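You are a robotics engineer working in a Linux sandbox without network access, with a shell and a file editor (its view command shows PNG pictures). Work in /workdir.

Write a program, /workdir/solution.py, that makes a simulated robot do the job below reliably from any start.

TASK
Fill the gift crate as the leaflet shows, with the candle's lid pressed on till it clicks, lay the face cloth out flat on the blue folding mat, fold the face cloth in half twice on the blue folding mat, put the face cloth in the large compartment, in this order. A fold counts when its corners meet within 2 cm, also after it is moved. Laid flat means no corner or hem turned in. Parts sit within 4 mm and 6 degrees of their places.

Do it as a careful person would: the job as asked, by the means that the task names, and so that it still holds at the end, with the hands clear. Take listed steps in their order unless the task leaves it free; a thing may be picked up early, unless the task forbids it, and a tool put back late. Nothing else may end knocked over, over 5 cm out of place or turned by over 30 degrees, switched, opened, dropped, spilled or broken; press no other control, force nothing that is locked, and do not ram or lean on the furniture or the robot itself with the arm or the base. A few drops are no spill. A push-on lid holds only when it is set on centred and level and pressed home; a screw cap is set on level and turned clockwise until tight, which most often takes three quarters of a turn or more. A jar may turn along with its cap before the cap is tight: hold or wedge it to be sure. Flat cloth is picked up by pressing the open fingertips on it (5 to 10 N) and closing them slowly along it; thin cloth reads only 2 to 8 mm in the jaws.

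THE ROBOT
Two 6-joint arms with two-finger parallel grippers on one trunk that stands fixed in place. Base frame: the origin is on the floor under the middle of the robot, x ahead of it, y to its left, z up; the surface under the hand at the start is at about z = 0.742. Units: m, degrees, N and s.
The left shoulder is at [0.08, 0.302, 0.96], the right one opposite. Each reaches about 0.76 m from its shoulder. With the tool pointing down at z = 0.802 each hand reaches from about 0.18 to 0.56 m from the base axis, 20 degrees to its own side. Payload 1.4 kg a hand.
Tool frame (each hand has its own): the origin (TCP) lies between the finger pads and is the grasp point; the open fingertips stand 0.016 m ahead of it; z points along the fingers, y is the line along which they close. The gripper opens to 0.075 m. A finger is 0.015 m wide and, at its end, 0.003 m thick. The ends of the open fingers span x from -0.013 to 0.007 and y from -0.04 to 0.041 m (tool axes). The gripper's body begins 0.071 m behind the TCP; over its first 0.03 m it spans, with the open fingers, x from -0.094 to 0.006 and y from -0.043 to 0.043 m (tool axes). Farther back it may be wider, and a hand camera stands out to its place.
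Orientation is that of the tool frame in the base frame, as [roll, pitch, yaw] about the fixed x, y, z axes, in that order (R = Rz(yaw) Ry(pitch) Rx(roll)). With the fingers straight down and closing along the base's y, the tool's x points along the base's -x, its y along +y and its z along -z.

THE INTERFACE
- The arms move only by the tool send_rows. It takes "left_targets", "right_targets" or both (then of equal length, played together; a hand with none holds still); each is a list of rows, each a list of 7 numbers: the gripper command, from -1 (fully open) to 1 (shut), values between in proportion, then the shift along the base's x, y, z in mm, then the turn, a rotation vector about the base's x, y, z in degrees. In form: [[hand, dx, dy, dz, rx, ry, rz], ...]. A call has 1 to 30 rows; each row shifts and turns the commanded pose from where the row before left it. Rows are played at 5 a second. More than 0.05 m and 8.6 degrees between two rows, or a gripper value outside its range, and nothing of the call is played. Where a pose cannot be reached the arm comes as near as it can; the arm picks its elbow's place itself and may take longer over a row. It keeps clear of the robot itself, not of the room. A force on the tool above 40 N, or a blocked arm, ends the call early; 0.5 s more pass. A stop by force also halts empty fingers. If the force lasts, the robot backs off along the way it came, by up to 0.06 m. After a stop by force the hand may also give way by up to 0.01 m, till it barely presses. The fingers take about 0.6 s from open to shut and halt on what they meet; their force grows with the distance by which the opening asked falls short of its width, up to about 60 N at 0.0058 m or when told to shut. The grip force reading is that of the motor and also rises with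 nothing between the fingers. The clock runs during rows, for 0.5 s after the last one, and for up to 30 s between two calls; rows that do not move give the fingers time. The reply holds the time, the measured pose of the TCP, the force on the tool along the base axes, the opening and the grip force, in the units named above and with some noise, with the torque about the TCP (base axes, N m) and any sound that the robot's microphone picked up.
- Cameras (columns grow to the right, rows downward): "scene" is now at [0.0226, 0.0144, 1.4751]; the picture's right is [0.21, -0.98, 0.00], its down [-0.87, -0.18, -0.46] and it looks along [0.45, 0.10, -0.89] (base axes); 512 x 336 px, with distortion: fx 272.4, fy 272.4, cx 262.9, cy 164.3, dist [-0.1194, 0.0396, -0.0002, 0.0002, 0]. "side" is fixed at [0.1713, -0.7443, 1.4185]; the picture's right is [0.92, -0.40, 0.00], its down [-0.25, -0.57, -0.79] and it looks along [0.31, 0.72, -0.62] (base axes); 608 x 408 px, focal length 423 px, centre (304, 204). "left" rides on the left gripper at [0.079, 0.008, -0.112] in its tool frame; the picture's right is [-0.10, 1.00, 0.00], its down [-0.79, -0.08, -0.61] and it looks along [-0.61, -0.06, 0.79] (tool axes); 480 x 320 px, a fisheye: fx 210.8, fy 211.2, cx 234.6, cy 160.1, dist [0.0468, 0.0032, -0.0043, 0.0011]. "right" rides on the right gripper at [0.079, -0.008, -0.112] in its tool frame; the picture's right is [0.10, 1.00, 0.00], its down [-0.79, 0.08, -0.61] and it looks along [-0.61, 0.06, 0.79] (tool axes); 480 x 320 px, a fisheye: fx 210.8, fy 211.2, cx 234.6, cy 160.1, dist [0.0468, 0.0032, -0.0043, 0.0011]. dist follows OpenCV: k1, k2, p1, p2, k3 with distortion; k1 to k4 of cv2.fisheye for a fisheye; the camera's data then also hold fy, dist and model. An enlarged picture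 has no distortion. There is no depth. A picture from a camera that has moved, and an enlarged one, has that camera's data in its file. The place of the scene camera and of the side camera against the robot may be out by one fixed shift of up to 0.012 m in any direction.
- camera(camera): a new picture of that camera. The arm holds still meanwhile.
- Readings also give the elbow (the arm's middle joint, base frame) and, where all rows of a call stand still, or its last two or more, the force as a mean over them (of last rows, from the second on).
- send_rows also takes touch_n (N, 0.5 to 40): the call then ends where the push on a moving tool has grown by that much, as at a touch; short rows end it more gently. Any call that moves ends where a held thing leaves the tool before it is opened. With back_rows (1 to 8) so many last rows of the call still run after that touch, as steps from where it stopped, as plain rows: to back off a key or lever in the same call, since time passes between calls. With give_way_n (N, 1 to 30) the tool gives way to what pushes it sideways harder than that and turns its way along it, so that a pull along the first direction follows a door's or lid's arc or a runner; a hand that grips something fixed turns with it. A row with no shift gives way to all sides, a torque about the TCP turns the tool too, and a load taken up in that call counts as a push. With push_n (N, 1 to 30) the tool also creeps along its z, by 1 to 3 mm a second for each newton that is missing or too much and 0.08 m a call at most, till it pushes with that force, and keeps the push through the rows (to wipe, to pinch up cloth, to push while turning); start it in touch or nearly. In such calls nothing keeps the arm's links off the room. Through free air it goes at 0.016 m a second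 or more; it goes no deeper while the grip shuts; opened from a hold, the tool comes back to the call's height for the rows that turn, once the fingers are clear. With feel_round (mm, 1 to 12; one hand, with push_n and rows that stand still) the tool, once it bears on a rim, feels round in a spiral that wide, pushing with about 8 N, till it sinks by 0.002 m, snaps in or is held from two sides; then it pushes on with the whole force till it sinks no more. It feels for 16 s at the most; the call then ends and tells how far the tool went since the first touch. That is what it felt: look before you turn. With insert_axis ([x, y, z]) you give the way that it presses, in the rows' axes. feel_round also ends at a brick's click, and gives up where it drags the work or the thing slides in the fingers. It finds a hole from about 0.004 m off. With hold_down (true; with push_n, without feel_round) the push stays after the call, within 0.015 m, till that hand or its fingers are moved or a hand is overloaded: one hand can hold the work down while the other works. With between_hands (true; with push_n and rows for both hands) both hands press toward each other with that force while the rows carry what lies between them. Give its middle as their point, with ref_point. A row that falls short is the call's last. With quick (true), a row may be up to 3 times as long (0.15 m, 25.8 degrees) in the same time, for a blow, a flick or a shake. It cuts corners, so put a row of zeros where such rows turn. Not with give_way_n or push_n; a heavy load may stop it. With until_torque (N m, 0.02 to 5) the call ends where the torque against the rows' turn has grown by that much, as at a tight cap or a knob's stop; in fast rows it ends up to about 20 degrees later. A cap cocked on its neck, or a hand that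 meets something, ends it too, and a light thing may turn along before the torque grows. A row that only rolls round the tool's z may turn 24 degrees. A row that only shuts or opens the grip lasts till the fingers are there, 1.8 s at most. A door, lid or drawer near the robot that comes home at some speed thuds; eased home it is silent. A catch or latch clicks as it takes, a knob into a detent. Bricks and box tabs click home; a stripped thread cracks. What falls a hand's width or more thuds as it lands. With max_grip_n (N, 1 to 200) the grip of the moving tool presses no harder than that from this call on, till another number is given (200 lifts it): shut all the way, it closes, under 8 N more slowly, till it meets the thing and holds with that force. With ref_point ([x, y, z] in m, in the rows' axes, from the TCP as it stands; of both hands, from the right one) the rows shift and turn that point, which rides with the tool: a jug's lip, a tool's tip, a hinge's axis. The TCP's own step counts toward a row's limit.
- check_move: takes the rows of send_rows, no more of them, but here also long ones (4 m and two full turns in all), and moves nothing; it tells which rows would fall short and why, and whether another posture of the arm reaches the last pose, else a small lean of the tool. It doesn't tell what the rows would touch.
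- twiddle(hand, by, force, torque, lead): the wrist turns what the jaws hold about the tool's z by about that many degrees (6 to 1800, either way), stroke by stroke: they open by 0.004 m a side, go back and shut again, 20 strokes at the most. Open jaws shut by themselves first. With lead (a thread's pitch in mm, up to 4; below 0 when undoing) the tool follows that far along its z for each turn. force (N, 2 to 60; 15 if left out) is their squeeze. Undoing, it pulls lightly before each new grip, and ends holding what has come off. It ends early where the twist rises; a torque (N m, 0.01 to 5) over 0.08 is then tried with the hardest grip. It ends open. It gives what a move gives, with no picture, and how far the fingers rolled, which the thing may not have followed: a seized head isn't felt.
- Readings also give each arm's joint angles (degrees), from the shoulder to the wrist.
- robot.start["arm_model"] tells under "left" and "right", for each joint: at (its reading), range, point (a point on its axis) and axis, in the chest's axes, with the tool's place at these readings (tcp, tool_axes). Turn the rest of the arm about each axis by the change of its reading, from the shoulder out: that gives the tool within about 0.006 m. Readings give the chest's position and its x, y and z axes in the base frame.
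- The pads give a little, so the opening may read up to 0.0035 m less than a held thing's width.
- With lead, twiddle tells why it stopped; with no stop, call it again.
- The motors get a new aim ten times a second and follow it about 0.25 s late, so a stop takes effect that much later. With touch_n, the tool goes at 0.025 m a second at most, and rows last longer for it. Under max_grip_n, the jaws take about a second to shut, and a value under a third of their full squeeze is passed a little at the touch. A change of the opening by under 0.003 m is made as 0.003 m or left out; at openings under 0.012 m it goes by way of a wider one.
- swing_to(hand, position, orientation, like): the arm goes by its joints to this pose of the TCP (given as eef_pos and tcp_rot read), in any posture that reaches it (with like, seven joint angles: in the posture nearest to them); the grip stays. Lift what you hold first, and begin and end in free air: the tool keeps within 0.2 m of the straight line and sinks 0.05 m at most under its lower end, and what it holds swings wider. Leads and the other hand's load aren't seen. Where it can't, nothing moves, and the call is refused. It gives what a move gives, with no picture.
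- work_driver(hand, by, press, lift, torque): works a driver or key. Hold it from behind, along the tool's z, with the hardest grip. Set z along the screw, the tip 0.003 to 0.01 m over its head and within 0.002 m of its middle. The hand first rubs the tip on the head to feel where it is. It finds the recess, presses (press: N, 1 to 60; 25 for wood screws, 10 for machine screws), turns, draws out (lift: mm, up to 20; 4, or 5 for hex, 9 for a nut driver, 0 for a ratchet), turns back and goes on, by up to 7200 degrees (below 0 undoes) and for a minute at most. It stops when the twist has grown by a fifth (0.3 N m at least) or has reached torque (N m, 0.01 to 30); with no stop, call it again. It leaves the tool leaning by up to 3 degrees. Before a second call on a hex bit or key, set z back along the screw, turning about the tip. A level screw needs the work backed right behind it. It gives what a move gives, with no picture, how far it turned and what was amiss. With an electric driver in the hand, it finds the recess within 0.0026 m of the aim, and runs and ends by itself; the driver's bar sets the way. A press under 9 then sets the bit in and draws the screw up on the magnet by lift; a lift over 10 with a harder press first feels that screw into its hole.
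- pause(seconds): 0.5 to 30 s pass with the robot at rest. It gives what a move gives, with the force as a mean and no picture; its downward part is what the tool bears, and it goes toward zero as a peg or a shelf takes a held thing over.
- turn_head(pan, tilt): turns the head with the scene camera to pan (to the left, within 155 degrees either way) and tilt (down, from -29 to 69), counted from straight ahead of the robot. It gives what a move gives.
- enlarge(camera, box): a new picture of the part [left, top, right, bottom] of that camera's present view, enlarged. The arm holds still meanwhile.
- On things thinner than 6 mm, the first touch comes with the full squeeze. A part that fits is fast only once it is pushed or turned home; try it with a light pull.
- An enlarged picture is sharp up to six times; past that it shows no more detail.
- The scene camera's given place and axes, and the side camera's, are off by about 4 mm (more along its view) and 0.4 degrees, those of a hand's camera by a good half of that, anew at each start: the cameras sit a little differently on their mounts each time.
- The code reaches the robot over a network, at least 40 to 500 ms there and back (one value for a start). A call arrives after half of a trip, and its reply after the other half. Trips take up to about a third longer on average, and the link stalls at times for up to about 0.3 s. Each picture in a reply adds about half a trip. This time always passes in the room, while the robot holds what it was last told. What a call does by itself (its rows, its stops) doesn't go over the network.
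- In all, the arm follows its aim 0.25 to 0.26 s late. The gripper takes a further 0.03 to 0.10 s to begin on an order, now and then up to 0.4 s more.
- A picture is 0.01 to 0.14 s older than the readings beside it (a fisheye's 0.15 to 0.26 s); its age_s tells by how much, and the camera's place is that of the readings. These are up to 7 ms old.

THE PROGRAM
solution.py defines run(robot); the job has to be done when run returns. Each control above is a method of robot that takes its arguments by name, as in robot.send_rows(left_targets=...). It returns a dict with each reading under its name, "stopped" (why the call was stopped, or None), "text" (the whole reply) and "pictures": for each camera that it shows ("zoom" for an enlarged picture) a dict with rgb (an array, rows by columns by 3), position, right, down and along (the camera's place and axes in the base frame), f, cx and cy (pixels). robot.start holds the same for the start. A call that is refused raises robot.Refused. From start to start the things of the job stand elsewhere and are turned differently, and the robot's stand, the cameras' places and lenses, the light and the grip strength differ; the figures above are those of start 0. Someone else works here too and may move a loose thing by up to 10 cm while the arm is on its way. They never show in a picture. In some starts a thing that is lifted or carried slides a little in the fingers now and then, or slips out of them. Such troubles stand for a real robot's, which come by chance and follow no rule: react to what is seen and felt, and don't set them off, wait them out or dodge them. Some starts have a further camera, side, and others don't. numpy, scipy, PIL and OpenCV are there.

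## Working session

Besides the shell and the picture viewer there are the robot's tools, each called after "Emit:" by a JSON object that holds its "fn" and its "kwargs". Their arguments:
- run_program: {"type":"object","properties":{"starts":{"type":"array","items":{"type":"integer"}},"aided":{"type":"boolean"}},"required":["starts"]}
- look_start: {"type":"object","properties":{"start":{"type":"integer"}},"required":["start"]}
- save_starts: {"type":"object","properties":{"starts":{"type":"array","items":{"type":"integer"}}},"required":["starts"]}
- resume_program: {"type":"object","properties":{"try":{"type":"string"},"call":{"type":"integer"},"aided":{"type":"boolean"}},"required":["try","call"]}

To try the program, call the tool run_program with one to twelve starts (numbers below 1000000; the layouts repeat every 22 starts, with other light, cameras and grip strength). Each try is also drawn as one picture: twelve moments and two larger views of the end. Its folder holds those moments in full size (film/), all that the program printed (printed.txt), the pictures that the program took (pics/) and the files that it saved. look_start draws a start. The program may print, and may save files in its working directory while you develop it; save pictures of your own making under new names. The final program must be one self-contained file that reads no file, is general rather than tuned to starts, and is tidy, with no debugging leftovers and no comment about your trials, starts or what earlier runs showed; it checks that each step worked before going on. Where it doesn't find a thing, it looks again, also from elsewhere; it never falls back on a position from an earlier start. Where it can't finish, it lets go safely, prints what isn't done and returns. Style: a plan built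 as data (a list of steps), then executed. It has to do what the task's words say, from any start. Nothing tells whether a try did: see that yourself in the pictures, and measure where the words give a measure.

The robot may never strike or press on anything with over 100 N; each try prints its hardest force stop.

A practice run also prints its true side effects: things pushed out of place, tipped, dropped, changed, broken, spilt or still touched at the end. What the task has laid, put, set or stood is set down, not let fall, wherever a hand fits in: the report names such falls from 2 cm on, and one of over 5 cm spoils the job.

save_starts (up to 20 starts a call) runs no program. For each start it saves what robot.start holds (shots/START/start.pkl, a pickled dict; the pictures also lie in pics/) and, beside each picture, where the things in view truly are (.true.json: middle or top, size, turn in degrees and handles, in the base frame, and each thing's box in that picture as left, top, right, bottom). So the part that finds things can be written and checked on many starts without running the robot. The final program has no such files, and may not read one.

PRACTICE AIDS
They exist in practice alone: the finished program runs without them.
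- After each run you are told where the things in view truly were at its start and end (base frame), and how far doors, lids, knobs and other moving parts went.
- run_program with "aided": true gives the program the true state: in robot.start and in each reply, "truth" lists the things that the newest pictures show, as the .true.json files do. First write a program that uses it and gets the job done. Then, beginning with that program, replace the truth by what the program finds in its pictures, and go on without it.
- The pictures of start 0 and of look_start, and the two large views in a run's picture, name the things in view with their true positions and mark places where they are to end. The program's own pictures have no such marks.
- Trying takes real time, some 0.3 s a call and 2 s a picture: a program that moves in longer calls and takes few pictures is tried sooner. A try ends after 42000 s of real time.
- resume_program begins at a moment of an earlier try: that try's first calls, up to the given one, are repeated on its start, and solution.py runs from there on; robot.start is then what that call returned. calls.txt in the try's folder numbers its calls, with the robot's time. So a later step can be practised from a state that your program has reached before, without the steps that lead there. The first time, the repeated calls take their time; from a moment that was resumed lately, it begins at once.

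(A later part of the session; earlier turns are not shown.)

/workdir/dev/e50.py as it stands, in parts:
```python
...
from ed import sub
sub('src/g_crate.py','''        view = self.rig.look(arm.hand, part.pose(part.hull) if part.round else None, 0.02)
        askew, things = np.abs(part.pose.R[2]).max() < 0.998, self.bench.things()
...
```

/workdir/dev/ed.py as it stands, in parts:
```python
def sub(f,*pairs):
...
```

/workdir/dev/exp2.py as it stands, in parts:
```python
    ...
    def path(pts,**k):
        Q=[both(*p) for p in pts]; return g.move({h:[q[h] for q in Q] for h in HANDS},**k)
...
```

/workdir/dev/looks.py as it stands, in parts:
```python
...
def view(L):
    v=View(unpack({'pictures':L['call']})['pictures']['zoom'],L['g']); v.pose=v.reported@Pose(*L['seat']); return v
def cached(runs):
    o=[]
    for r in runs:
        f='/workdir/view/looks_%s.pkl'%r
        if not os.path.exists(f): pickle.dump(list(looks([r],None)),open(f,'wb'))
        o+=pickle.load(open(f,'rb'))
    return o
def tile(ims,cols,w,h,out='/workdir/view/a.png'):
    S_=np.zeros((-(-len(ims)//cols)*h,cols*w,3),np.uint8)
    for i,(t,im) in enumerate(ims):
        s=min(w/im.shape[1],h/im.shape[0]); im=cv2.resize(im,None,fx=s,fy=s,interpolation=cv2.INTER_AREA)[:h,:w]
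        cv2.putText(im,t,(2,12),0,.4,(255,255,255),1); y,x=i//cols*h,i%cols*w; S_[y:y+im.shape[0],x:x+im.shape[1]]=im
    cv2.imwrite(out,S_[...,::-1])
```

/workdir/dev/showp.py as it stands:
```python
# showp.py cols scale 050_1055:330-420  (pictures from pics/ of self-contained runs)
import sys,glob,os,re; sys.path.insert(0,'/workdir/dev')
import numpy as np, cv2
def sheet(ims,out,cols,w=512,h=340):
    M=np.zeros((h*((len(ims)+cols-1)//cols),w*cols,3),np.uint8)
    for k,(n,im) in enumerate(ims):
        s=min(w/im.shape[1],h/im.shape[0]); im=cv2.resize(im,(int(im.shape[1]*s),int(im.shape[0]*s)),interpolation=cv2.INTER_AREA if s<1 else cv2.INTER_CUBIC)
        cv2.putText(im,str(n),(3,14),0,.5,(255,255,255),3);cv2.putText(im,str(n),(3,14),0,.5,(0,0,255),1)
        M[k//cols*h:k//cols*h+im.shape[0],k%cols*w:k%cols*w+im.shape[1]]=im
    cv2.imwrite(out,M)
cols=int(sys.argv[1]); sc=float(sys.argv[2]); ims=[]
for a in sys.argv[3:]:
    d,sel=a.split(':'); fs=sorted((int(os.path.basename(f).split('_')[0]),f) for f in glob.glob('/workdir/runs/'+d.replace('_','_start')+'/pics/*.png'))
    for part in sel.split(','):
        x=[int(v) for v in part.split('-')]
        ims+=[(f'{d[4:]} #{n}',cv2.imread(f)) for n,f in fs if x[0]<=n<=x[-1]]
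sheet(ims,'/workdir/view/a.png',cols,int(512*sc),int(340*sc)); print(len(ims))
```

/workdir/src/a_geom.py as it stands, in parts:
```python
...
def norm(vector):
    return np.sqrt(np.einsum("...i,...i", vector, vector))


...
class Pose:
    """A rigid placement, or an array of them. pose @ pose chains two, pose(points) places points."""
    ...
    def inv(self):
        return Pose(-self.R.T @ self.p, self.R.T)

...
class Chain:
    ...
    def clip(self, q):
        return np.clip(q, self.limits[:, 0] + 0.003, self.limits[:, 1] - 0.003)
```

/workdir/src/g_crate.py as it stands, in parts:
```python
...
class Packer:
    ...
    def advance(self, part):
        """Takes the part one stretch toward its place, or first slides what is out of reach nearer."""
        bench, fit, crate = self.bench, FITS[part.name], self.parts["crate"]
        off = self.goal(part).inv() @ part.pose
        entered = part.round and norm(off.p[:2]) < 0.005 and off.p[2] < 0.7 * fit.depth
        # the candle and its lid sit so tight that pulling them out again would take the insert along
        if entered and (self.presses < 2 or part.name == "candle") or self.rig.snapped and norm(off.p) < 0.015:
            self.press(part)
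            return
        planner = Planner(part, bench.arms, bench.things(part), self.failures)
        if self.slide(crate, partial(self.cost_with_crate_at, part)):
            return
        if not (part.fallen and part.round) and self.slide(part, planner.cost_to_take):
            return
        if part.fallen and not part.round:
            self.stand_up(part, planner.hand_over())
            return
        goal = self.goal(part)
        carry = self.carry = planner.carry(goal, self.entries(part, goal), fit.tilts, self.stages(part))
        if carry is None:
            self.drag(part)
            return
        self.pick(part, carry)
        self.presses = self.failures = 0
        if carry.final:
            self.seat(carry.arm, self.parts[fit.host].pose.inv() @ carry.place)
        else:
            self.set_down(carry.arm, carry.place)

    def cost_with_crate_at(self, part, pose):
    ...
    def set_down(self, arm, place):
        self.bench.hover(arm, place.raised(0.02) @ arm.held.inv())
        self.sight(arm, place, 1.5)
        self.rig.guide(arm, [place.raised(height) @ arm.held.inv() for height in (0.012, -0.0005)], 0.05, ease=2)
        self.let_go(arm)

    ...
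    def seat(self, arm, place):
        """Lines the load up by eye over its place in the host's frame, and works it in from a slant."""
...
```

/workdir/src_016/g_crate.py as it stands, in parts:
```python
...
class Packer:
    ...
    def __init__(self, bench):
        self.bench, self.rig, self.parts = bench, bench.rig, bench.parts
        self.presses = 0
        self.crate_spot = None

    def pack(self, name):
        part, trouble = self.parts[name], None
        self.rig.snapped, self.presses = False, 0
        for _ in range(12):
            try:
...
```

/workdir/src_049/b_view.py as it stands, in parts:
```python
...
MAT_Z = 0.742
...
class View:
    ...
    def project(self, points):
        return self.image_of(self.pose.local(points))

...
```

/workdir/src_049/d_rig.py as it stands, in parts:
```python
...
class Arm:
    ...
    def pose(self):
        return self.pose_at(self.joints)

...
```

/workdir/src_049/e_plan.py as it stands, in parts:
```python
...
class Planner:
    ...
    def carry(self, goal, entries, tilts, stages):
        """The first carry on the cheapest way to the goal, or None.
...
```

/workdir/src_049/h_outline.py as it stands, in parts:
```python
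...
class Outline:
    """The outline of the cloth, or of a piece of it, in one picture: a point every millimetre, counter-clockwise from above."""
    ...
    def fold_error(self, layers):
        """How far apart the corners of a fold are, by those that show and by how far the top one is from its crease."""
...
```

View /workdir/view/a.png

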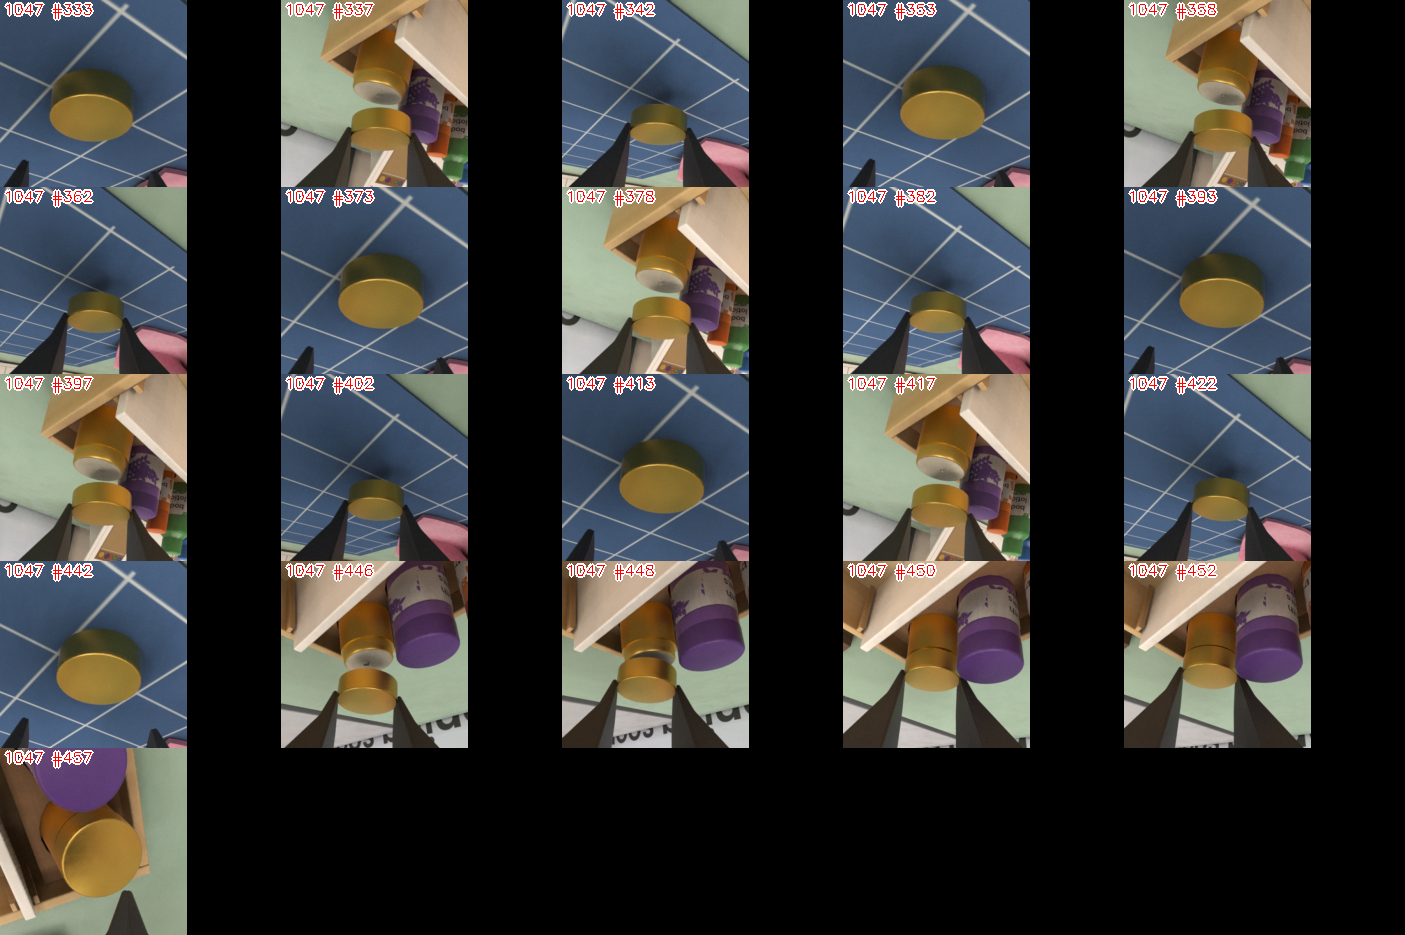

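```bash
cd /workdir && cat > /tmp/e1.py <<'E'
import sys; sys.path.insert(0,'dev')
from ed import sub
sub('src/g_crate.py',
'''        self.presses = self.failures = 0
        if carry.final:
            self.seat(carry.arm, self.parts[fit.host].pose.inv() @ carry.place)
        else:
            self.set_down(carry.arm, carry.place)
''','''        self.presses = 0
        if carry.final:
            self.seat(carry.arm, self.parts[fit.host].pose.inv() @ carry.place)
        else:
            self.set_down(carry.arm, carry.place)
        self.failures = 0
''')
E
python3 /tmp/e1.py; cat src/h_outline.py; ls dev; cat dev/clothlog.py
```

```text
# ---------------------------------------------------------------- seeing the cloth

CLOTH_SIDE = 0.276
CLOTH_THICKNESS = 0.004
ENDS = {"far": 1.0, "near": -1.0}


@dataclass
class Corner:
    """A corner of the cloth's outline, the way it points, and its flaw: under 1 where it is sharp and square."""
    point: np.ndarray
    outward: np.ndarray
    flaw: float


class Outline:
    """The outline of the cloth, or of a piece of it, in one picture: a point every millimetre, counter-clockwise from above."""

    def __init__(self, view, z, piece=None):
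        mask = largest_blob(cv2.GaussianBlur(np.float32(view.mask("cloth") if piece is None else piece), (0, 0), 1) > 0.5)
        if mask.sum() < 300:
            raise Failed("the face cloth is not to be seen")
        contour = max(cv2.findContours(np.uint8(mask), cv2.RETR_EXTERNAL, cv2.CHAIN_APPROX_NONE)[0], key=len)[:, 0]
        points = view.on_plane(ndimage.gaussian_filter1d(np.float64(contour), 1, 0, mode="wrap"), z)
        way = np.cumsum(norm(points - np.roll(points, 1, 0)))
        self.points = np.stack([np.interp(np.arange(0, way[-1], 0.001), way, x, period=way[-1]) for x in points.T], 1)
        self.openness = cv2.contourArea(np.float32(self.points[:, :2])) / CLOTH_SIDE ** 2
        self.middle = self.points.mean(0)
        self.normals = np.cross(unit(self.ahead(3) - self.ahead(-3)), UP)
        beside = view.project(self.points + 0.005 * self.normals)
        self.free = view.lookup(~view.fingers, beside)
        self.corners = self.find_corners()
        self.view = view

    def top(self):
        """The outline of the top layer: the largest piece of the cloth that no edge crosses."""
        view = self.view
        cloth, shade = view.mask("cloth"), np.log(view.rgb.mean(2) + 0.01)
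        millimetre = 0.001 * view.focal[0] / norm(self.middle - view.pose.p)
        across, down = (cv2.GaussianBlur(shade, (0, 0), x * millimetre, sigmaY=y * millimetre) for x, y in ((1, 4), (4, 1)))
        slope, size = millimetre * np.hypot(np.gradient(across, axis=1), np.gradient(down, axis=0)), int(5 * millimetre) | 1
        piece = grow(largest_blob(shrink(cloth & (slope < max(0.016, 3 * np.median(slope[cloth]))), size)), 2 * size - 1)
        return Outline(view, MAT_Z + CLOTH_THICKNESS / max(0.25, self.openness), piece)

    def ahead(self, millimetres):
        return np.roll(self.points, -millimetres, 0)

    def turning(self, near, far):
        """The angle by which the outline turns between its stretches so far before and behind each point."""
        before, after = self.ahead(-near) - self.ahead(-far), self.ahead(far) - self.ahead(near)
        return wrap(bearing(after.T) - bearing(before.T))

    def find_corners(self):
        tight, wide = self.turning(0, 6), self.turning(5, 20)
        hidden = ndimage.uniform_filter1d(np.float64(~self.free), 41, mode="wrap")
        flaws = np.maximum(68 - tight, 0) / 15 + ((wide - 88) / 25) ** 2 + ((self.turning(20, 45) - 95) / 65) ** 2 + 5 * hidden
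        outward = unit(unit(self.ahead(-5) - self.ahead(-25)) + unit(self.ahead(5) - self.ahead(25)))
        peaks = (tight == ndimage.maximum_filter1d(tight, 25, mode="wrap")) & (wide > 35)
        return [Corner(self.points[i], outward[i], flaws[i]) for i in np.flatnonzero(peaks)]

    def quad(self):
        """The four outermost corners of a cloth that lies about square to the robot, by end and side."""
        tips = {(end, hand): np.argmax(self.points @ (x, y, 0)) for end, x in ENDS.items() for hand, y in SIDE.items()}
        flaws, quad = np.abs(self.turning(5, 20) - 90) / 10, {}
        for (end, hand), i in tips.items():
            sides = [unit(self.points[i] - self.points[j]) for key, j in tips.items() if (key[0] == end) != (key[1] == hand)]
            quad[end, hand] = Corner(self.points[i], unit(sum(sides)), flaws[i])
        return quad

    def measures(self, depth, width, tolerance):
        """Whether the outline is a rectangle of these shares of the cloth's side."""
        far_left, far_right, near_left, near_right = (corner.point for corner in self.quad().values())
        sides = norm(np.array([far_left - near_left, far_right - near_right, far_left - far_right, near_left - near_right]))
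        return (np.abs(sides - CLOTH_SIDE * np.repeat((depth, width), 2)).max() < tolerance
                and abs(self.openness - depth * width) < 0.06)

    def scatter(self, corner, z):
        """How far apart the top layer's corner, which is that high, and those that stick out from under it are."""
        turning, distances = self.turning(0, 3), norm(self.points - corner.point)
        sharp = (turning == ndimage.maximum_filter1d(turning, 5, mode="wrap")) & (turning > 24 + 600 * distances)
        tips = self.points[sharp & (distances < 0.045) & (self.normals @ corner.outward > 0.85)]
        top, *seen = self.view.on_plane(self.view.project(np.r_[[corner.point], tips]), z)
        tips = np.array([top] + [tip for tip, raised in zip(tips, seen) if norm(raised - top) > 0.004])[:, :2]
        return norm(tips[:, None] - tips).max() - 0.002

    def fold_error(self, layers):
        """How far apart the corners of a fold are, by those that show and by how far the top one is from its crease."""
        whole, top, errors = self.quad(), self.top().quad(), []
        hems = [(("near", hand), ("far", hand)) for hand in HANDS] if layers == 2 else [(("near", "left"), ("near", "right"))]
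        for free, creased in hems:
            hem = top[free].point - top[creased].point
            along = 0.8 * (2 * norm(hem) + 0.005 * layers - CLOTH_SIDE)
            across = (top[free].point - whole[free].point) @ np.cross(unit(hem), UP)
            errors += [np.hypot(along, 0.8 * across), self.scatter(top[free], MAT_Z + 0.005 * layers)]
        return max(errors)

    def outermost(self, way):
        """The tip of the outline that lies farthest that way."""
        return Corner(self.points[np.argmax(self.points @ way)], way, 0)

    def longest_way(self):
        """The direction, toward the left, in which the outline is longest, and that length."""
        return max(((way, np.ptp(self.points @ way)) for way in map(direction, range(0, 180, 5))), key=lambda pair: pair[1])

    def triangle(self):
        """The left end, the upper corner at the tip and the right end, if the cloth lies doubled along its diagonal."""
        way, length = self.longest_way()
        left, right = self.outermost(way), self.outermost(-way)
        across = np.cross(unit(left.point - right.point), UP)
        across *= np.sign((self.middle - left.point) @ across)
        heights = (self.points - left.point) @ across
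        if length > 1.1 * CLOTH_SIDE and heights.min() > -0.07 and heights.max() > 0.12 and 0.42 < self.openness < 0.66:
            return left, self.top().outermost(across), right
        return None

    def nearest(self, point):
        return self.points[np.argmin(norm(self.points - point))]

    def stretch(self, point, inward, depth):
        """The numbers of the outline's points round this one that lie no deeper inward than so much."""
        offsets = self.points - self.nearest(point)
        return np.flatnonzero(self.free & (norm(offsets) < 0.075) & (offsets @ inward < depth))[::3]

    def shift_in(self, view, stretch, reach, drag=0.0):
        """How far off a stretch of the outline, dragged so far, shows in another picture; None if it isn't within reach."""
        steps = np.arange(-reach, reach + 1e-6, 0.001)
        shifts = np.array([(x, y, 0) for x in steps for y in steps])
        evidence = (2.0 * view.mask("cloth") - 1) * ~view.fingers
        votes = np.concatenate([np.sign(depth) * view.lookup(evidence, view.project(
            shifts[:, None] + (self.points + drag - depth * self.normals)[stretch])) for depth in (-0.005, -0.0015, 0.0015, 0.005)], 1)
        scores = votes.sum(1) / (np.abs(votes).sum(1) + 0.3 * votes.shape[1]) - 4 * norm(shifts)
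        return shifts[scores.argmax()] if scores.max() > 0.3 else None
__pycache__
appr.py
askew.py
att.py
base.py
build.py
cal.pkl
cal0.py
cal1.py
cl.py
clothlog.py
col.py
corn.py
corners.py
cq.py
cs.py
cv.py
cw.py
data.py
drops.py
dry.py
e46.py
e46b.py
e47.py
e48.py
e49.py
e50.py
ed.py
ent.py
err35.pkl
est.py
exp1.py
exp2.py
f1.py
f1b.py
f1r.py
f2.py
f2p.py
fallback_032.py
fallback_049.py
fallen.py
farlie.py
fe.py
fe2.py
feat.py
fitp.py
flat.py
heaps.py
held.py
hue.py
inbox.py
ins.py
instr.py
jl.py
job.py
kp.py
kp2.py
lag.py
lag2.py
lag3.py
lag4.py
lagev.py
lagfit.npy
lagfit.pkl
lagfit.py
land.py
last.sh
lay.py
lg.sh
looks.py
meas.py
mkstate.py
mock.py
mockc.py
mont.py
mv.py
pics.py
presses.py
presses2.py
recov.py
refit.py
ridge.py
rig.py
rp.py
seam.py
seq.py
show.py
showp.py
slides.py
slips.py
sp.py
spots.py
st.py
story.py
stub.py
stw.py
sum.sh
t.py
t2.py
t3.py
t4.py
t587.py
tr.py
var.py
x.py
x_crate.py
x_whole.py
from job import *
def log_cloth(rec,b,peek=True):
    w=rec.wrap; log=rec.log; mm=lambda v:(np.asarray(v)*1000).round().astype(int).tolist(); of=open('outlines.pkl','wb')
    def say(tag):
        t=rec.truth['face cloth']; log(' CLOTH',tag,mm(np.array(t['own_corners'])-rec.truth['blue folding mat']['top']),'top',round(1000*(t['top_z']-.742)),'open',t['lies_open'])
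    def looked(o,f,layers=1):
        o=f.outline; say('look'); q=o.quad(); pickle.dump((rec.n,o.points,b.rig.gains['scene'],(b.rig.head_seat.p,b.rig.head_seat.R),(b.mat.p,b.mat.R)),of); of.flush()
        log('  quad',[mm(b.mat.local(q[k].point)[:2]) for k in(('near','left'),('near','right'),('far','right'),('far','left'))],'area %.2f'%o.openness,'corners',[(*mm(b.mat.local(c.point)[:2]),round(float(c.flaw),1)) for c in o.corners if c.flaw<3.5])
    w(S.Folder,'look',post=looked)
    def desc(s):
        def att(T):
            y=T.R[:,1]*np.sign(s.poses[0].R[:,1]@-s.nip.inward); return '%d/%d/%d'%(bearing(y),np.degrees(np.arcsin(y[2])),np.degrees(np.arctan2(-T.R[2,0],-T.R[2,2])))
        return '%s %.1f %s %s > %s %s'%(s.arm.hand[0],s.cost,mm(b.mat.local(s.nip.anchor)[:2]),att(s.poses[0]),mm(b.mat.local(s.poses[-1](TIP))),att(s.poses[-1])) if s.cost<np.inf else s.arm.hand[0]+' NO@%d'%(len(s.poses)-1)
    w(S.Folder,'perform',pre=lambda f,ss,**k:log('PERFORM',' | '.join(map(desc,ss))))
    w(S.Outline,'shift_in',post=lambda r,*a:log('  shift',None if r is None else mm(r[:2])))
    def hands(tag,pic):
        def f(*a,**k):
            ss=[x for x in a if isinstance(x,(tuple,list))][-1]
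            log('  '+tag,' | '.join('%s o %.1f F %s tip %s'%(s.arm.hand[0],s.arm.opening*1000,s.arm.force.round(),mm(b.mat.local(s.arm.pose(TIP)))) for s in ss))
            if pic and peek:
                for s in ss: b.rig.look(s.arm.hand,s.arm.pose(TIP),pic)
                say(tag)
        return f
    w(S.Folder,'pinch',post=hands('pinched',.06)); w(S.Folder,'carry',post=hands('carried',.08))
    w(S.Folder,'line_up',post=hands('lined',.09)); w(S.Folder,'let_go',post=hands('released',.1))
    return say
```

```bash
cd /workdir/dev && cat looks.py; echo ----; cat fe2.py | head -40; echo ----; cat x_whole.py; echo ----; cat job.py | head -60; cat var.py
```

```text
"""all head looks at the cloth, with truth"""
from land import *
def looks(runs,steps=('SP','FO1','FO2','ST')):
    for run in runs:
      for d in dirs(run):
        try: f=open('/workdir/runs/'+d.replace('_','_start')+'/outlines.pkl','rb')
        except OSError: continue
        O={}
        while True:
            try: o=pickle.load(f); O[o[0]]=o
            except Exception: break
        C=None
        for n,step,k,c in events(d):
            if k=='look' and n in O and (not steps or step in steps):
                C=C or calls('/workdir/runs/'+d.replace('_','_start')); _,pts,g,seat,mat=O[n]
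                if 'zoom' not in C[n][2]['pictures']: continue
                yield dict(d=d,n=n,step=step,c=c,call=C[n][2]['pictures'],g=g,seat=seat,mat=mat)
def view(L):
    v=View(unpack({'pictures':L['call']})['pictures']['zoom'],L['g']); v.pose=v.reported@Pose(*L['seat']); return v
def cached(runs):
    o=[]
    for r in runs:
        f='/workdir/view/looks_%s.pkl'%r
        if not os.path.exists(f): pickle.dump(list(looks([r],None)),open(f,'wb'))
        o+=pickle.load(open(f,'rb'))
    return o
def tile(ims,cols,w,h,out='/workdir/view/a.png'):
    S_=np.zeros((-(-len(ims)//cols)*h,cols*w,3),np.uint8)
    for i,(t,im) in enumerate(ims):
        s=min(w/im.shape[1],h/im.shape[0]); im=cv2.resize(im,None,fx=s,fy=s,interpolation=cv2.INTER_AREA)[:h,:w]
        cv2.putText(im,t,(2,12),0,.4,(255,255,255),1); y,x=i//cols*h,i%cols*w; S_[y:y+im.shape[0],x:x+im.shape[1]]=im
    cv2.imwrite(out,S_[...,::-1])
----
"""fe2.py RUNS: fold_error recomputed on the cached looks against the true all-pairs error"""
from looks import *
R={}
for L in cached(sys.argv[1:]):
    p=L['c'][:,:2]; D=np.linalg.norm(p[:,None]-p,axis=2)
    try: v=view(L); o=Outline(v,MAT_Z+.008)
    except Exception: continue
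    if .17<o.openness<.33 and o.measures(.52,.52,.04):
        k='ST' if p[:,1].mean()<-120 else 'F2'; t=D.max()
        try: R.setdefault(k,[]).append((t,1000*o.fold_error(4),L['d'][4:]+'#%d'%L['n']))
        except Exception as e: print(L['d'],e)
for k,v in R.items():
    print(k,len(v),' '.join('%.0f:%.0f'%x[:2]+('(%s)'%x[2] if x[0]>19 and x[1]<22 else '') for x in sorted(v)))
----
from clothlog import *
def whole(rec,seconds=900,troubles=9,keep=None,extra=None):
    b=begin(rec,seconds,troubles); say=log_cloth(rec,b,False); B=S.Bench; w=rec.wrap
    if extra: extra(rec,b,say)
    for n in('spread','fold','stow'): w(S.Folder,n,pre=lambda f,*a,n=n:(rec.log(n.upper(),*a),save_state(rec,b)))
    for n in('by_two_corners','by_top_corners','by_one_corner','by_diagonal','by_tip'): w(S.Folder,n,pre=lambda f,*a,n=n:rec.log(' ',n,*[getattr(k,'__name__',k) for k in a],'len %.0f'%(1000*f.outline.longest_way()[1])))
    w(S.Outline,'fold_error',post=lambda r,*a:rec.log('  fold_error %.1f'%(1000*r)))
    w(S.Packer,'pack',pre=lambda k,n:save_state(rec,b))
    def once(r): S.Bench=B; return b
    if keep:
        mp=S.make_plan; S.make_plan=lambda *a:[mp(*a)[i] for i in keep]
    S.Bench=once; S.run(rec)
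CLOTH=(0,1,11,12,13,14)
def extra(rec,b,say):
    force={'f2':START%3!=0,'st':True}; fe=S.Outline.fold_error; F=S.Folder; fo,st=F.fold,F.stow; now=['']
    def err(o,L):
        e=fe(o,L)
        if L==4 and force.get(now[0]): force[now[0]]=False; rec.log('  FORCED'); return .05
        return e
    S.Outline.fold_error=err
    F.fold=lambda f,L:(now.__setitem__(0,'f%d'%L),fo(f,L)); F.stow=lambda f:(now.__setitem__(0,'st'),st(f))
@trial
def run(rec):
    whole(rec,1500,12)
----
from instr import *
S=load(); globals().update({k:v for k,v in S.__dict__.items() if not k.startswith('__')})
START=int(os.getcwd().split('start')[-1]) if 'start' in os.getcwd() else 0
class Quit(BaseException): pass
def save_state(rec,b,extra=None):
    r=b.rig.robot; b.rig.robot=None
    pickle.dump((b,extra,rec.truth,rec.n),open('state_%d.pkl'%rec.n,'wb')); b.rig.robot=r; rec.log('CHECKPOINT',rec.n)
def begin(rec,seconds=1e9,troubles=99):
    ctx={}; w=instrument(S,rec,ctx); t0=rec.clock; n=[0]
    def pr(*a):
        rec.log('PRINT',*a); n[0]+=1
        if n[0]>troubles: raise Quit
    S.print=pr
    def guard(*a,**k):
        if rec.clock-t0>seconds: raise Quit
    w(S.Rig,'call',pre=guard)
    if rec.start['clock']>1:
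        b,extra=restore(rec); del b.robot; b.rig.robot=rec
    else: b=S.Bench(rec)
    ctx['bench']=b; rec.wrap=w; return b
def trial(fn):
    def f(rec):
        try: fn(rec)
        except Quit: rec.log('QUIT')
    return guarded(f)
ORDER=('divider','insert','lip balm','lotion','shower gel','candle','bath salts','lid')
"""corner offsets from the bottom corner after each step: D C B"""
import re,glob,sys,numpy as np
def nums(s): return [float(x) for x in re.findall(r'-?\d+\.?\d*',s)]
for d in sorted(glob.glob('/workdir/runs/%s_start*'%sys.argv[1])):
    tag='';order=None;out=[]
    for l in open(d+'/log.txt'):
        l=re.sub(r'^\[\d+ \d+s\] *','',l).strip()
        if l.startswith(('SPREAD','FOLD','STOW','VARIANT')): tag=l[0]+''.join(l.split()[1:2]) if l!='STOW' else 'ST'
        if l.startswith('PRINT'): out.append('!'+l[6:60].replace('face cloth','').replace('Could not','')[:32])
        if l.startswith('fold_error'): out.append('e%.0f'%nums(l)[0])
        if l.startswith('CLOTH look'):
            c=np.reshape(nums(l.split('top')[0]),(4,3)); op=nums(l)[-1]
            if op>.9: order=[np.argmax(c[:,:2]@u) for u in((-1,1),(1,1),(1,-1),(-1,-1))]
            if tag=='S' or order is None: out.append('%s%.2f'%(tag,op)); continue
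            c=c[order].astype(int); f=lambda v:'(%d,%d)'%tuple(v[:2])
            out.append('| '+tag+' '+(f(c[1]-c[0])+f(c[2]-c[3]) if op>.42 else ''.join(f(x-c[0]) for x in c[1:])+'z%d/%d'%(c[0,2],c[3,2])))
    print(d[-3:],' '.join(out))
```

```bash
cd /workdir/dev && ls ../view/*.pkl; time python3 fe2.py 030 031 033 034 035 043 044 045 2>&1 | tail -5
```

```text
../view/feat.pkl
../view/folds.pkl
../view/looks_019.pkl
../view/looks_020.pkl
../view/looks_021.pkl
../view/looks_022.pkl
../view/looks_024.pkl
../view/looks_029.pkl
../view/looks_030.pkl
../view/looks_031.pkl
../view/looks_033.pkl
../view/looks_034.pkl
../view/looks_043.pkl
../view/looks_044.pkl
F2 146 6:11 8:10 8:7 8:11 8:8 9:8 9:8 9:6 9:10 9:11 9:11 9:9 9:11 9:12 9:8 9:11 10:8 10:10 10:6 10:11 10:9 10:10 10:14 10:14 10:9 10:11 11:11 11:14 11:8 11:11 11:13 11:12 11:13 11:12 11:6 11:6 11:10 11:11 11:11 11:12 11:13 11:15 11:16 11:7 11:9 11:10 11:10 11:11 12:11 12:14 12:7 12:8 12:10 12:16 12:16 12:10 12:10 12:9 12:10 13:13 13:12 13:9 13:13 13:9 13:11 13:15 13:15 13:11 13:10 13:13 13:17 13:11 13:13 14:10 14:13 14:13 14:11 14:13 14:14 14:14 14:15 14:12 14:11 14:11 14:15 14:13 15:13 15:17 15:12 15:11 15:15 15:16 15:13 15:15 15:16 15:19 15:20 16:13 16:15 16:13 16:16 16:18 16:14 16:14 16:15 16:20 16:22 16:21 16:21 17:17 17:15 17:21 17:10 17:18 17:20 17:15 17:19 17:20 18:16 18:20 18:20 18:8 18:17 18:27 18:16 18:17 19:11(401#77) 20:9(451#363) 20:8(386#303) 21:16(533#301) 24:21(411#100) 25:24 28:28 28:30 30:31 30:31 32:29 33:33 36:19(417#132) 36:19(417#125) 38:15(417#158) 42:22 44:40 45:16(417#145) 60:42 62:41
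ST 183 10:7 10:11 10:14 11:10 11:10 11:12 12:12 12:10 12:14 12:16 12:12 12:10 12:16 12:17 12:17 13:11 13:11 13:12 13:14 13:14 13:13 13:14 13:10 13:11 13:13 13:13 13:14 13:13 13:14 13:14 13:14 13:14 13:13 13:13 13:16 14:17 14:7 14:13 14:15 14:18 14:18 14:11 14:12 14:12 14:13 14:15 14:15 14:15 14:15 14:15 14:16 14:15 14:14 15:17 15:15 15:13 15:14 15:15 15:16 15:12 16:17 16:17 16:16 16:13 16:15 16:16 16:12 16:18 16:14 16:14 16:15 16:15 16:15 16:18 16:18 16:18 16:18 16:25 16:13 16:14 16:14 16:16 16:16 16:18 16:18 17:11 17:12 17:12 17:6 17:14 17:14 17:14 17:14 17:17 17:13 17:13 17:13 17:13 17:14 17:14 17:18 17:16 17:17 17:15 17:16 17:14 17:15 18:13 18:13 18:15 18:20 18:20 18:15 18:16 18:16 18:33 18:35 19:16 19:16 19:16 19:16 19:19 19:19 19:14(577#359) 19:14(577#362) 19:15(577#356) 19:15(382#333) 19:17(435#173) 19:17(435#176) 19:17(435#180) 19:18(435#170) 19:16(423#127) 19:16(423#133) 19:17(423#130) 20:20(577#498) 20:21(577#502) 20:17(435#190) 20:18(435#196) 20:18(435#193) 21:16(589#465) 21:16(589#459) 21:16(589#462) 21:16(445#515) 21:22(355#349) 21:22 21:22 21:23 21:17(435#211) 21:17(435#214) 21:17(435#208) 21:17(423#165) 21:17(423#159) 21:17(423#162) 21:19(431#278) 21:19(431#274) 21:16(423#146) 21:16(423#143) 21:16(423#149) 22:13(574#581) 22:18(435#232) 23:21(533#314) 24:17(423#185) 24:17(423#181) 24:17(423#178) 24:17(423#175) 25:15(423#234) 25:15(423#228) 25:15(423#231) 25:15(423#201) 25:16(423#195) 25:16(423#198) 25:14(423#215) 25:15(423#218) 25:15(423#212) 26:15(423#247) 26:16(423#250) 26:16(423#244) 26:16(423#254) 38:35 38:35 48:45 70:35 70:37
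real	0m21.923s
user	0m18.699s
sys	0m1.186s
```

```bash
cd /workdir/dev && cat > fe3.py <<'E'
"""fe3.py RUNS: corner close-ups with the true corners"""
from looks import *
ims=[]; seen=set(); lo,hi=float(os.environ.get('LO',18.5)),float(os.environ.get('HI',27))
for L in cached(sys.argv[1:]):
    p=L['c'][:,:2]; t=np.linalg.norm(p[:,None]-p,axis=2).max()
    if not(lo<t<hi) or p[:,1].mean()>-120 or (L['d'],round(t/3)) in seen: continue
    v=view(L); o=Outline(v,MAT_Z+.008)
    if not(.17<o.openness<.33): continue
    seen.add((L['d'],round(t/3))); mat=Pose(*L['mat']); W=L['c']/1000+mat.p; W=W[np.argsort(W[:,2])]
    q=v.project(W); c=q.mean(0); k=.001*v.focal[0]/norm(W[0]-v.pose.p); s=4/k*1.2
    M=np.array([[s,0,150-s*c[0]-30],[0,s,150-s*c[1]+30]]); im=cv2.warpAffine((np.clip(v.rgb,0,1)*255).astype(np.uint8),M,(300,300),flags=cv2.INTER_CUBIC)
    for x,n,col in zip(q,'ADCB',((255,0,0),(0,160,0),(0,0,255),(0,0,0))):
        x=(M@np.r_[x,1]).round().astype(int); cv2.circle(im,tuple(x.tolist()),2,col,-1); cv2.putText(im,n,(x[0]+3,x[1]-3),0,.4,col,1)
    ims.append(('%s#%d t%.0f e%.0f'%(L['d'][4:],L['n'],t,1000*o.fold_error(4)),im))
print(len(ims)); tile(ims[:20],5,300,300)
E
python3 fe3.py 030 031 035 043 044 045
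```

```text
9
```

View /workdir/view/a.png

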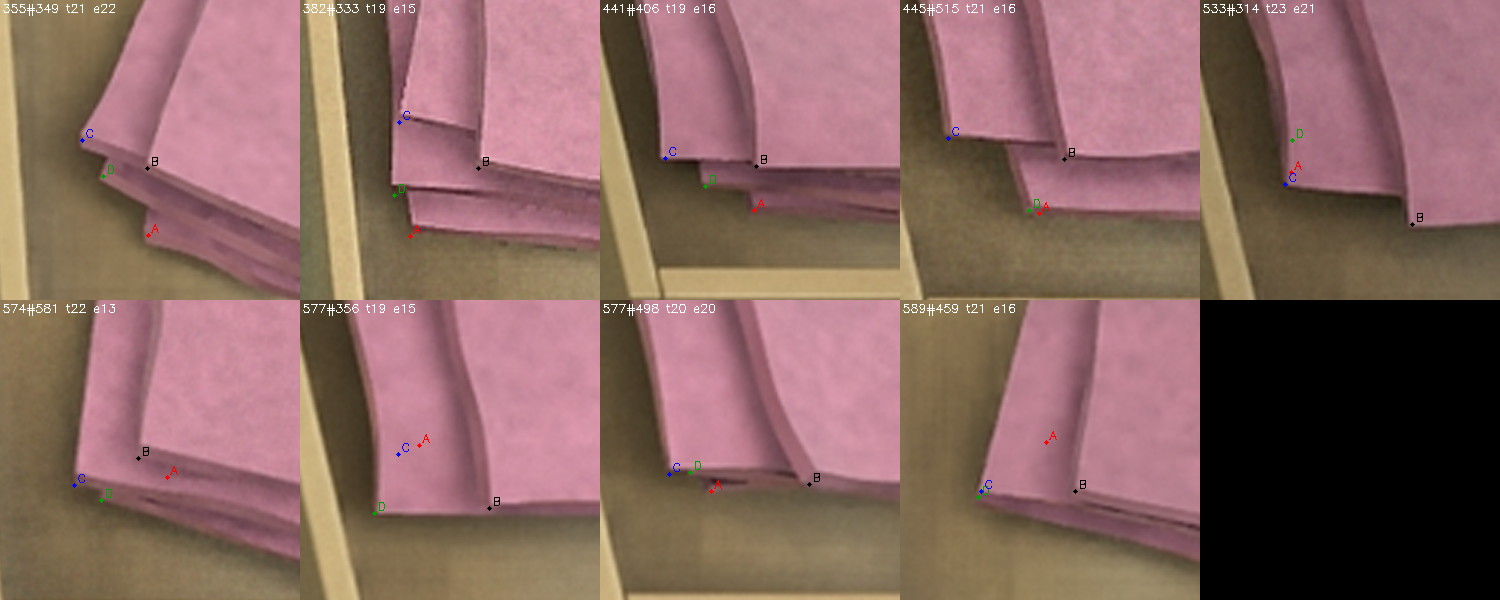

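```bash
cd /workdir && grep -n "def attitude" -A8 src/a_geom.py; grep -n "def guide" -B1 -A14 src/d_rig.py; grep -n "    def move" -A40 src/d_rig.py | head -60; cat dev/mockc.py | head -50; cat dev/stub.py
```

```text
74:def attitude(heading, tilt=0.0, roll=0.0):
75-    """Tool axes with the fingers down, then tilted toward the heading and rolled about themselves."""
76-    return about(UP, heading) @ about(EY, -tilt) @ np.diag([-1.0, 1.0, -1.0]) @ about(UP, roll)
77-
78-
79-class Pose:
80-    """A rigid placement, or an array of them. pose @ pose chains two, pose(points) places points."""
81-
82-    def __init__(self, p=(0, 0, 0), R=None):
244-
245:    def guide(self, arm, path, speed=0.1, **options):
246-        """Moves one hand, which must not be stopped on its way."""
247-        stopped = self.move({arm.hand: path}, speed, **options)
248-        if stopped:
249-            raise Failed(f"the {arm.hand} hand was stopped: {stopped}")
250-
251-    def take_bearings(self, arm):
252-        """In free air, fixes a standing command that a stop or a push has left unknown."""
253-        if arm.adrift:
254-            hand, before = arm.hand, self.reply
255-            self.call("swing_to", hand=hand, position=before[hand + "_eef_pos"], orientation=before[hand + "_tcp_rot"],
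256-                      like=before[hand + "_joint angles"])
257-            arm.restart(read_pose(before, hand), adrift=False)
258-
259-    def grip(self, widths, rows=1, **options):
214:    def move(self, paths, speed=0.23, ease=0, rows=1, **options):
215-        """Moves the hands together through their lists of true poses; returns why it stopped early, if it did.
216-
217-        The end is drawn out over `ease` more rows, since joints that stop at speed swing past their aim and stick.
218-        """
219-        paths = {hand: [self.arms[hand].aim] + (path if isinstance(path, list) else [path])
220-                 for hand, path in paths.items()}
221-        poses = {hand: path[:1] for hand, path in paths.items()}
222-        for leg in range(1, max(len(path) for path in paths.values())):
223-            ends = {hand: (path[min(leg - 1, len(path) - 1)], path[min(leg, len(path) - 1)])
224-                    for hand, path in paths.items()}
225-            count = int(np.ceil(max(max(norm(b.p - a.p) / (0.2 * speed), a.angle_to(b) / min(8, 50 * speed),
226-                                        self.arms[hand].swing(a, b) / (80 * speed), rows) for hand, (a, b) in ends.items())))
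227-            for hand, (a, b) in ends.items():
228-                poses[hand] += [a.toward(b, i / count) for i in range(1, count + 1)]
229-        for way in poses.values() if ease else ():
230-            end = way[-1]
231-            for i in range(max(1, len(way) - 3), len(way)):
232-                way[i] = way[i - 1].toward(way[i], 0.7)
233-            way += [end.toward(way[-1], (i / ease) ** 2.5) for i in reversed(range(ease))]
234-        return self.play({hand: self.arms[hand].commands_for(way[1:]) for hand, way in poses.items()}, **options)
235-
236-    def come_to_rest(self, arm):
237-        """In free air, waits for the joints to catch up. Where they stop tells of their friction and of the command's drift."""
238-        if (np.abs(arm.lag) > FRICTION_LAG + 0.025).any():
239-            self.call("pause", seconds=0.7)
240-        surplus = np.clip(arm.lag - arm.sense * arm.friction, -0.02, 0.02)
241-        arm.friction += 0.12 * arm.sense * np.clip(surplus, -0.003, 0.003)
242-        q = arm.chain.inverse(arm.command)[0]
243-        arm.command = arm.chain.forward(q - 0.3 * surplus) @ arm.chain.forward(q).inv() @ arm.command
244-
245-    def guide(self, arm, path, speed=0.1, **options):
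246-        """Moves one hand, which must not be stopped on its way."""
247-        stopped = self.move({arm.hand: path}, speed, **options)
248-        if stopped:
249-            raise Failed(f"the {arm.hand} hand was stopped: {stopped}")
250-
251-    def take_bearings(self, arm):
252-        """In free air, fixes a standing command that a stop or a push has left unknown."""
253-        if arm.adrift:
254-            hand, before = arm.hand, self.reply
"""reach check of the cloth strokes for all layouts"""
from mock import *
def poly(S,P):
    o=S.Outline.__new__(S.Outline); P=np.array([S.at_height(p,.744) for p in P])
    o.points=np.concatenate([np.linspace(a,b,int(S.norm(b-a)*1000),endpoint=False) for a,b in zip(P,np.roll(P,-1,0))]); o.free=np.ones(len(o.points),bool); o.corners=o.find_corners(); o.middle=o.points.mean(0); o.openness=.5; return o
def desc(S,s):
    def att(T):
        y=T.R[:,1]*np.sign(s.poses[0].R[:,1]@-s.nip.inward); return '%d/%d/%d'%(S.bearing(y),np.degrees(np.arcsin(y[2])),np.degrees(np.arctan2(-T.R[2,0],-T.R[2,2])))
    return '%s %.1f %s>%s'%(s.arm.hand[0],s.cost,att(s.poses[0]),att(s.poses[-1])) if s.cost<np.inf else s.arm.hand[0]+' NO@%d'%(len(s.poses+s.after)-1)
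def dryc(i,shift):
    S=load(); T=layout(i); m=Mock(S,i,0); b=S.Bench(m)
    for a in b.arms.values(): a.errors[9]=shift/1000; a.errors[3]=np.radians(shift/4.4)
    b.mat=mat=S.level(T['blue folding mat']['top']); b.parts['crate'].pose=S.level(mat([-.04*(i==13),-.295,-.002]))
    k=S.Packer(b)
    for n in('divider','insert','lip balm','lotion','shower gel','candle','bath salts','lid'): b.parts[n].pose=k.goal(b.parts[n])
    b.fixtures['leaflet'].pose=S.level(b.mat([.26,0,0]))@S.Pose(R=S.about(S.EY,15))
    f=S.Folder(b); c=np.array(T['face cloth']['own_corners']); c[:,2]=.744; e=S.bearing(c[3]-c[2]); t=time.process_time()
    f.outline=types.SimpleNamespace(middle=np.array(T['face cloth']['centre']),openness=.3,corners=[S.Corner(c[2],S.direction(e+178),0),S.Corner(c[3],S.direction(e-40),0)])
    out=[f.by_two_corners(),f.by_one_corner(S.Nip)]
    r=lambda x0,x1,y0,y1:poly(S,mat([(x0,y0,0),(x1,y0,0),(x1,y1,0),(x0,y1,0)]))
    e=.15*max(0,mat.p[0]-.44); f.outline=r(-.135-e,.141-e,-.138,.138); f.outline.openness=.8; out+=[f.by_two_corners(),f.first_fold()]
    d=out[-1][0].drag[0]-e; print(round(d,3),end=' '); f.outline=r(-.14+d,d,-.139,.139); out.append(f.second_fold())
    f.outline=r(-.14+d,d,0,.139); out.append(f.stowing())
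    if os.environ.get('ST'): out=out[-3:]
    if os.environ.get('REC'):
        out=out[-1:]; S.Outline.top=lambda o:o
        def lay(o,z): o.points[:,2]=z; o.corners=o.find_corners(); f.outline=o
        lay(r(-.144,-.005,-.139,.139),.75); out.append(f.by_top_corners(.05))
        lay(r(-.144,-.005,0,.139),.758); out+=[f.by_one_corner(S.Ridge)]
        lay(r(-.105-.04*(i==13),.035-.04*(i==13),-.365,-.225),.761); out.append(f.by_one_corner(S.Ridge))
        print([(s.nip.edge-mat.p).round(2)[:2].tolist()+[round(float(s.poses[3].p[1]),2)] for o in out[-2:] for s in o])
        y=mat.p[1]/2-.126; f.outline=poly(S,[np.array(p)+(mat.p[0]-.38,0,0) for p in((.33,y,0),(.40,y+.26,0),(.33,y+.385,0),(.26,y+.26,0))]); out.append(f.by_diagonal())
        y=mat.p[1]+.05; lay(poly(S,[np.array(p)+(mat.p[0]-.38,0,0) for p in((.29,y-.195,0),(.485,y,0),(.29,y+.195,0))]),.75); out.append(f.by_tip())
    def gap(s):
        if s.cost==np.inf: return ''
        P=[s.poses[0].raised(.07)]+s.poses+s.after+[s.after[-1].raised(.035)]; P=S.stack([a.toward(c,u) for a,c in zip(P,P[1:]) for u in np.linspace(0,1,15)])
        c,rad,op=S.HAND_BALLS[s.arm.hand]; g=S.gaps_to([p for p in b.parts.values()],P(c+.03*op),rad)[:,c[:,2]<-.025].min(1)
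        Q=P[int(g.argmin())](c+.03*op); k=c[:,2]<-.025; th=min(b.parts.values(),key=lambda t:(t.distance(Q)-rad)[k].min()); ball=c[k][(th.distance(Q)-rad)[k].argmin()]
        return ' [%d@%.1f %s %s %s]'%(1000*g.min(),g.argmin()/15-1,th.name[:6],(ball*1000).round().astype(int).tolist(),desc(S,s)[6:]) if g.min()<.012 else ''
    if os.environ.get('GAP'): print(i,mat.p[:2],' | '.join(', '.join('%s %.1f'%(s.arm.hand[0],s.cost)+gap(s) for s in o or[]) for o in out),'%.0fs'%(time.process_time()-t)); return
    print(i,mat.p[:2],' | '.join(', '.join(desc(S,s) for s in o or[])+(' g%d'%(1000*S.hand_gap(o)) if len(o)==2 and S.feasible(o) else '') for o in out),'%.0fs'%(time.process_time()-t))
if __name__=='__main__':
    for i in map(int,sys.argv[2:]) if sys.argv[2:] else range(22): dryc(i,float(sys.argv[1]))
import sys; sys.path.insert(0,'/workdir/dev')
from x import run
```

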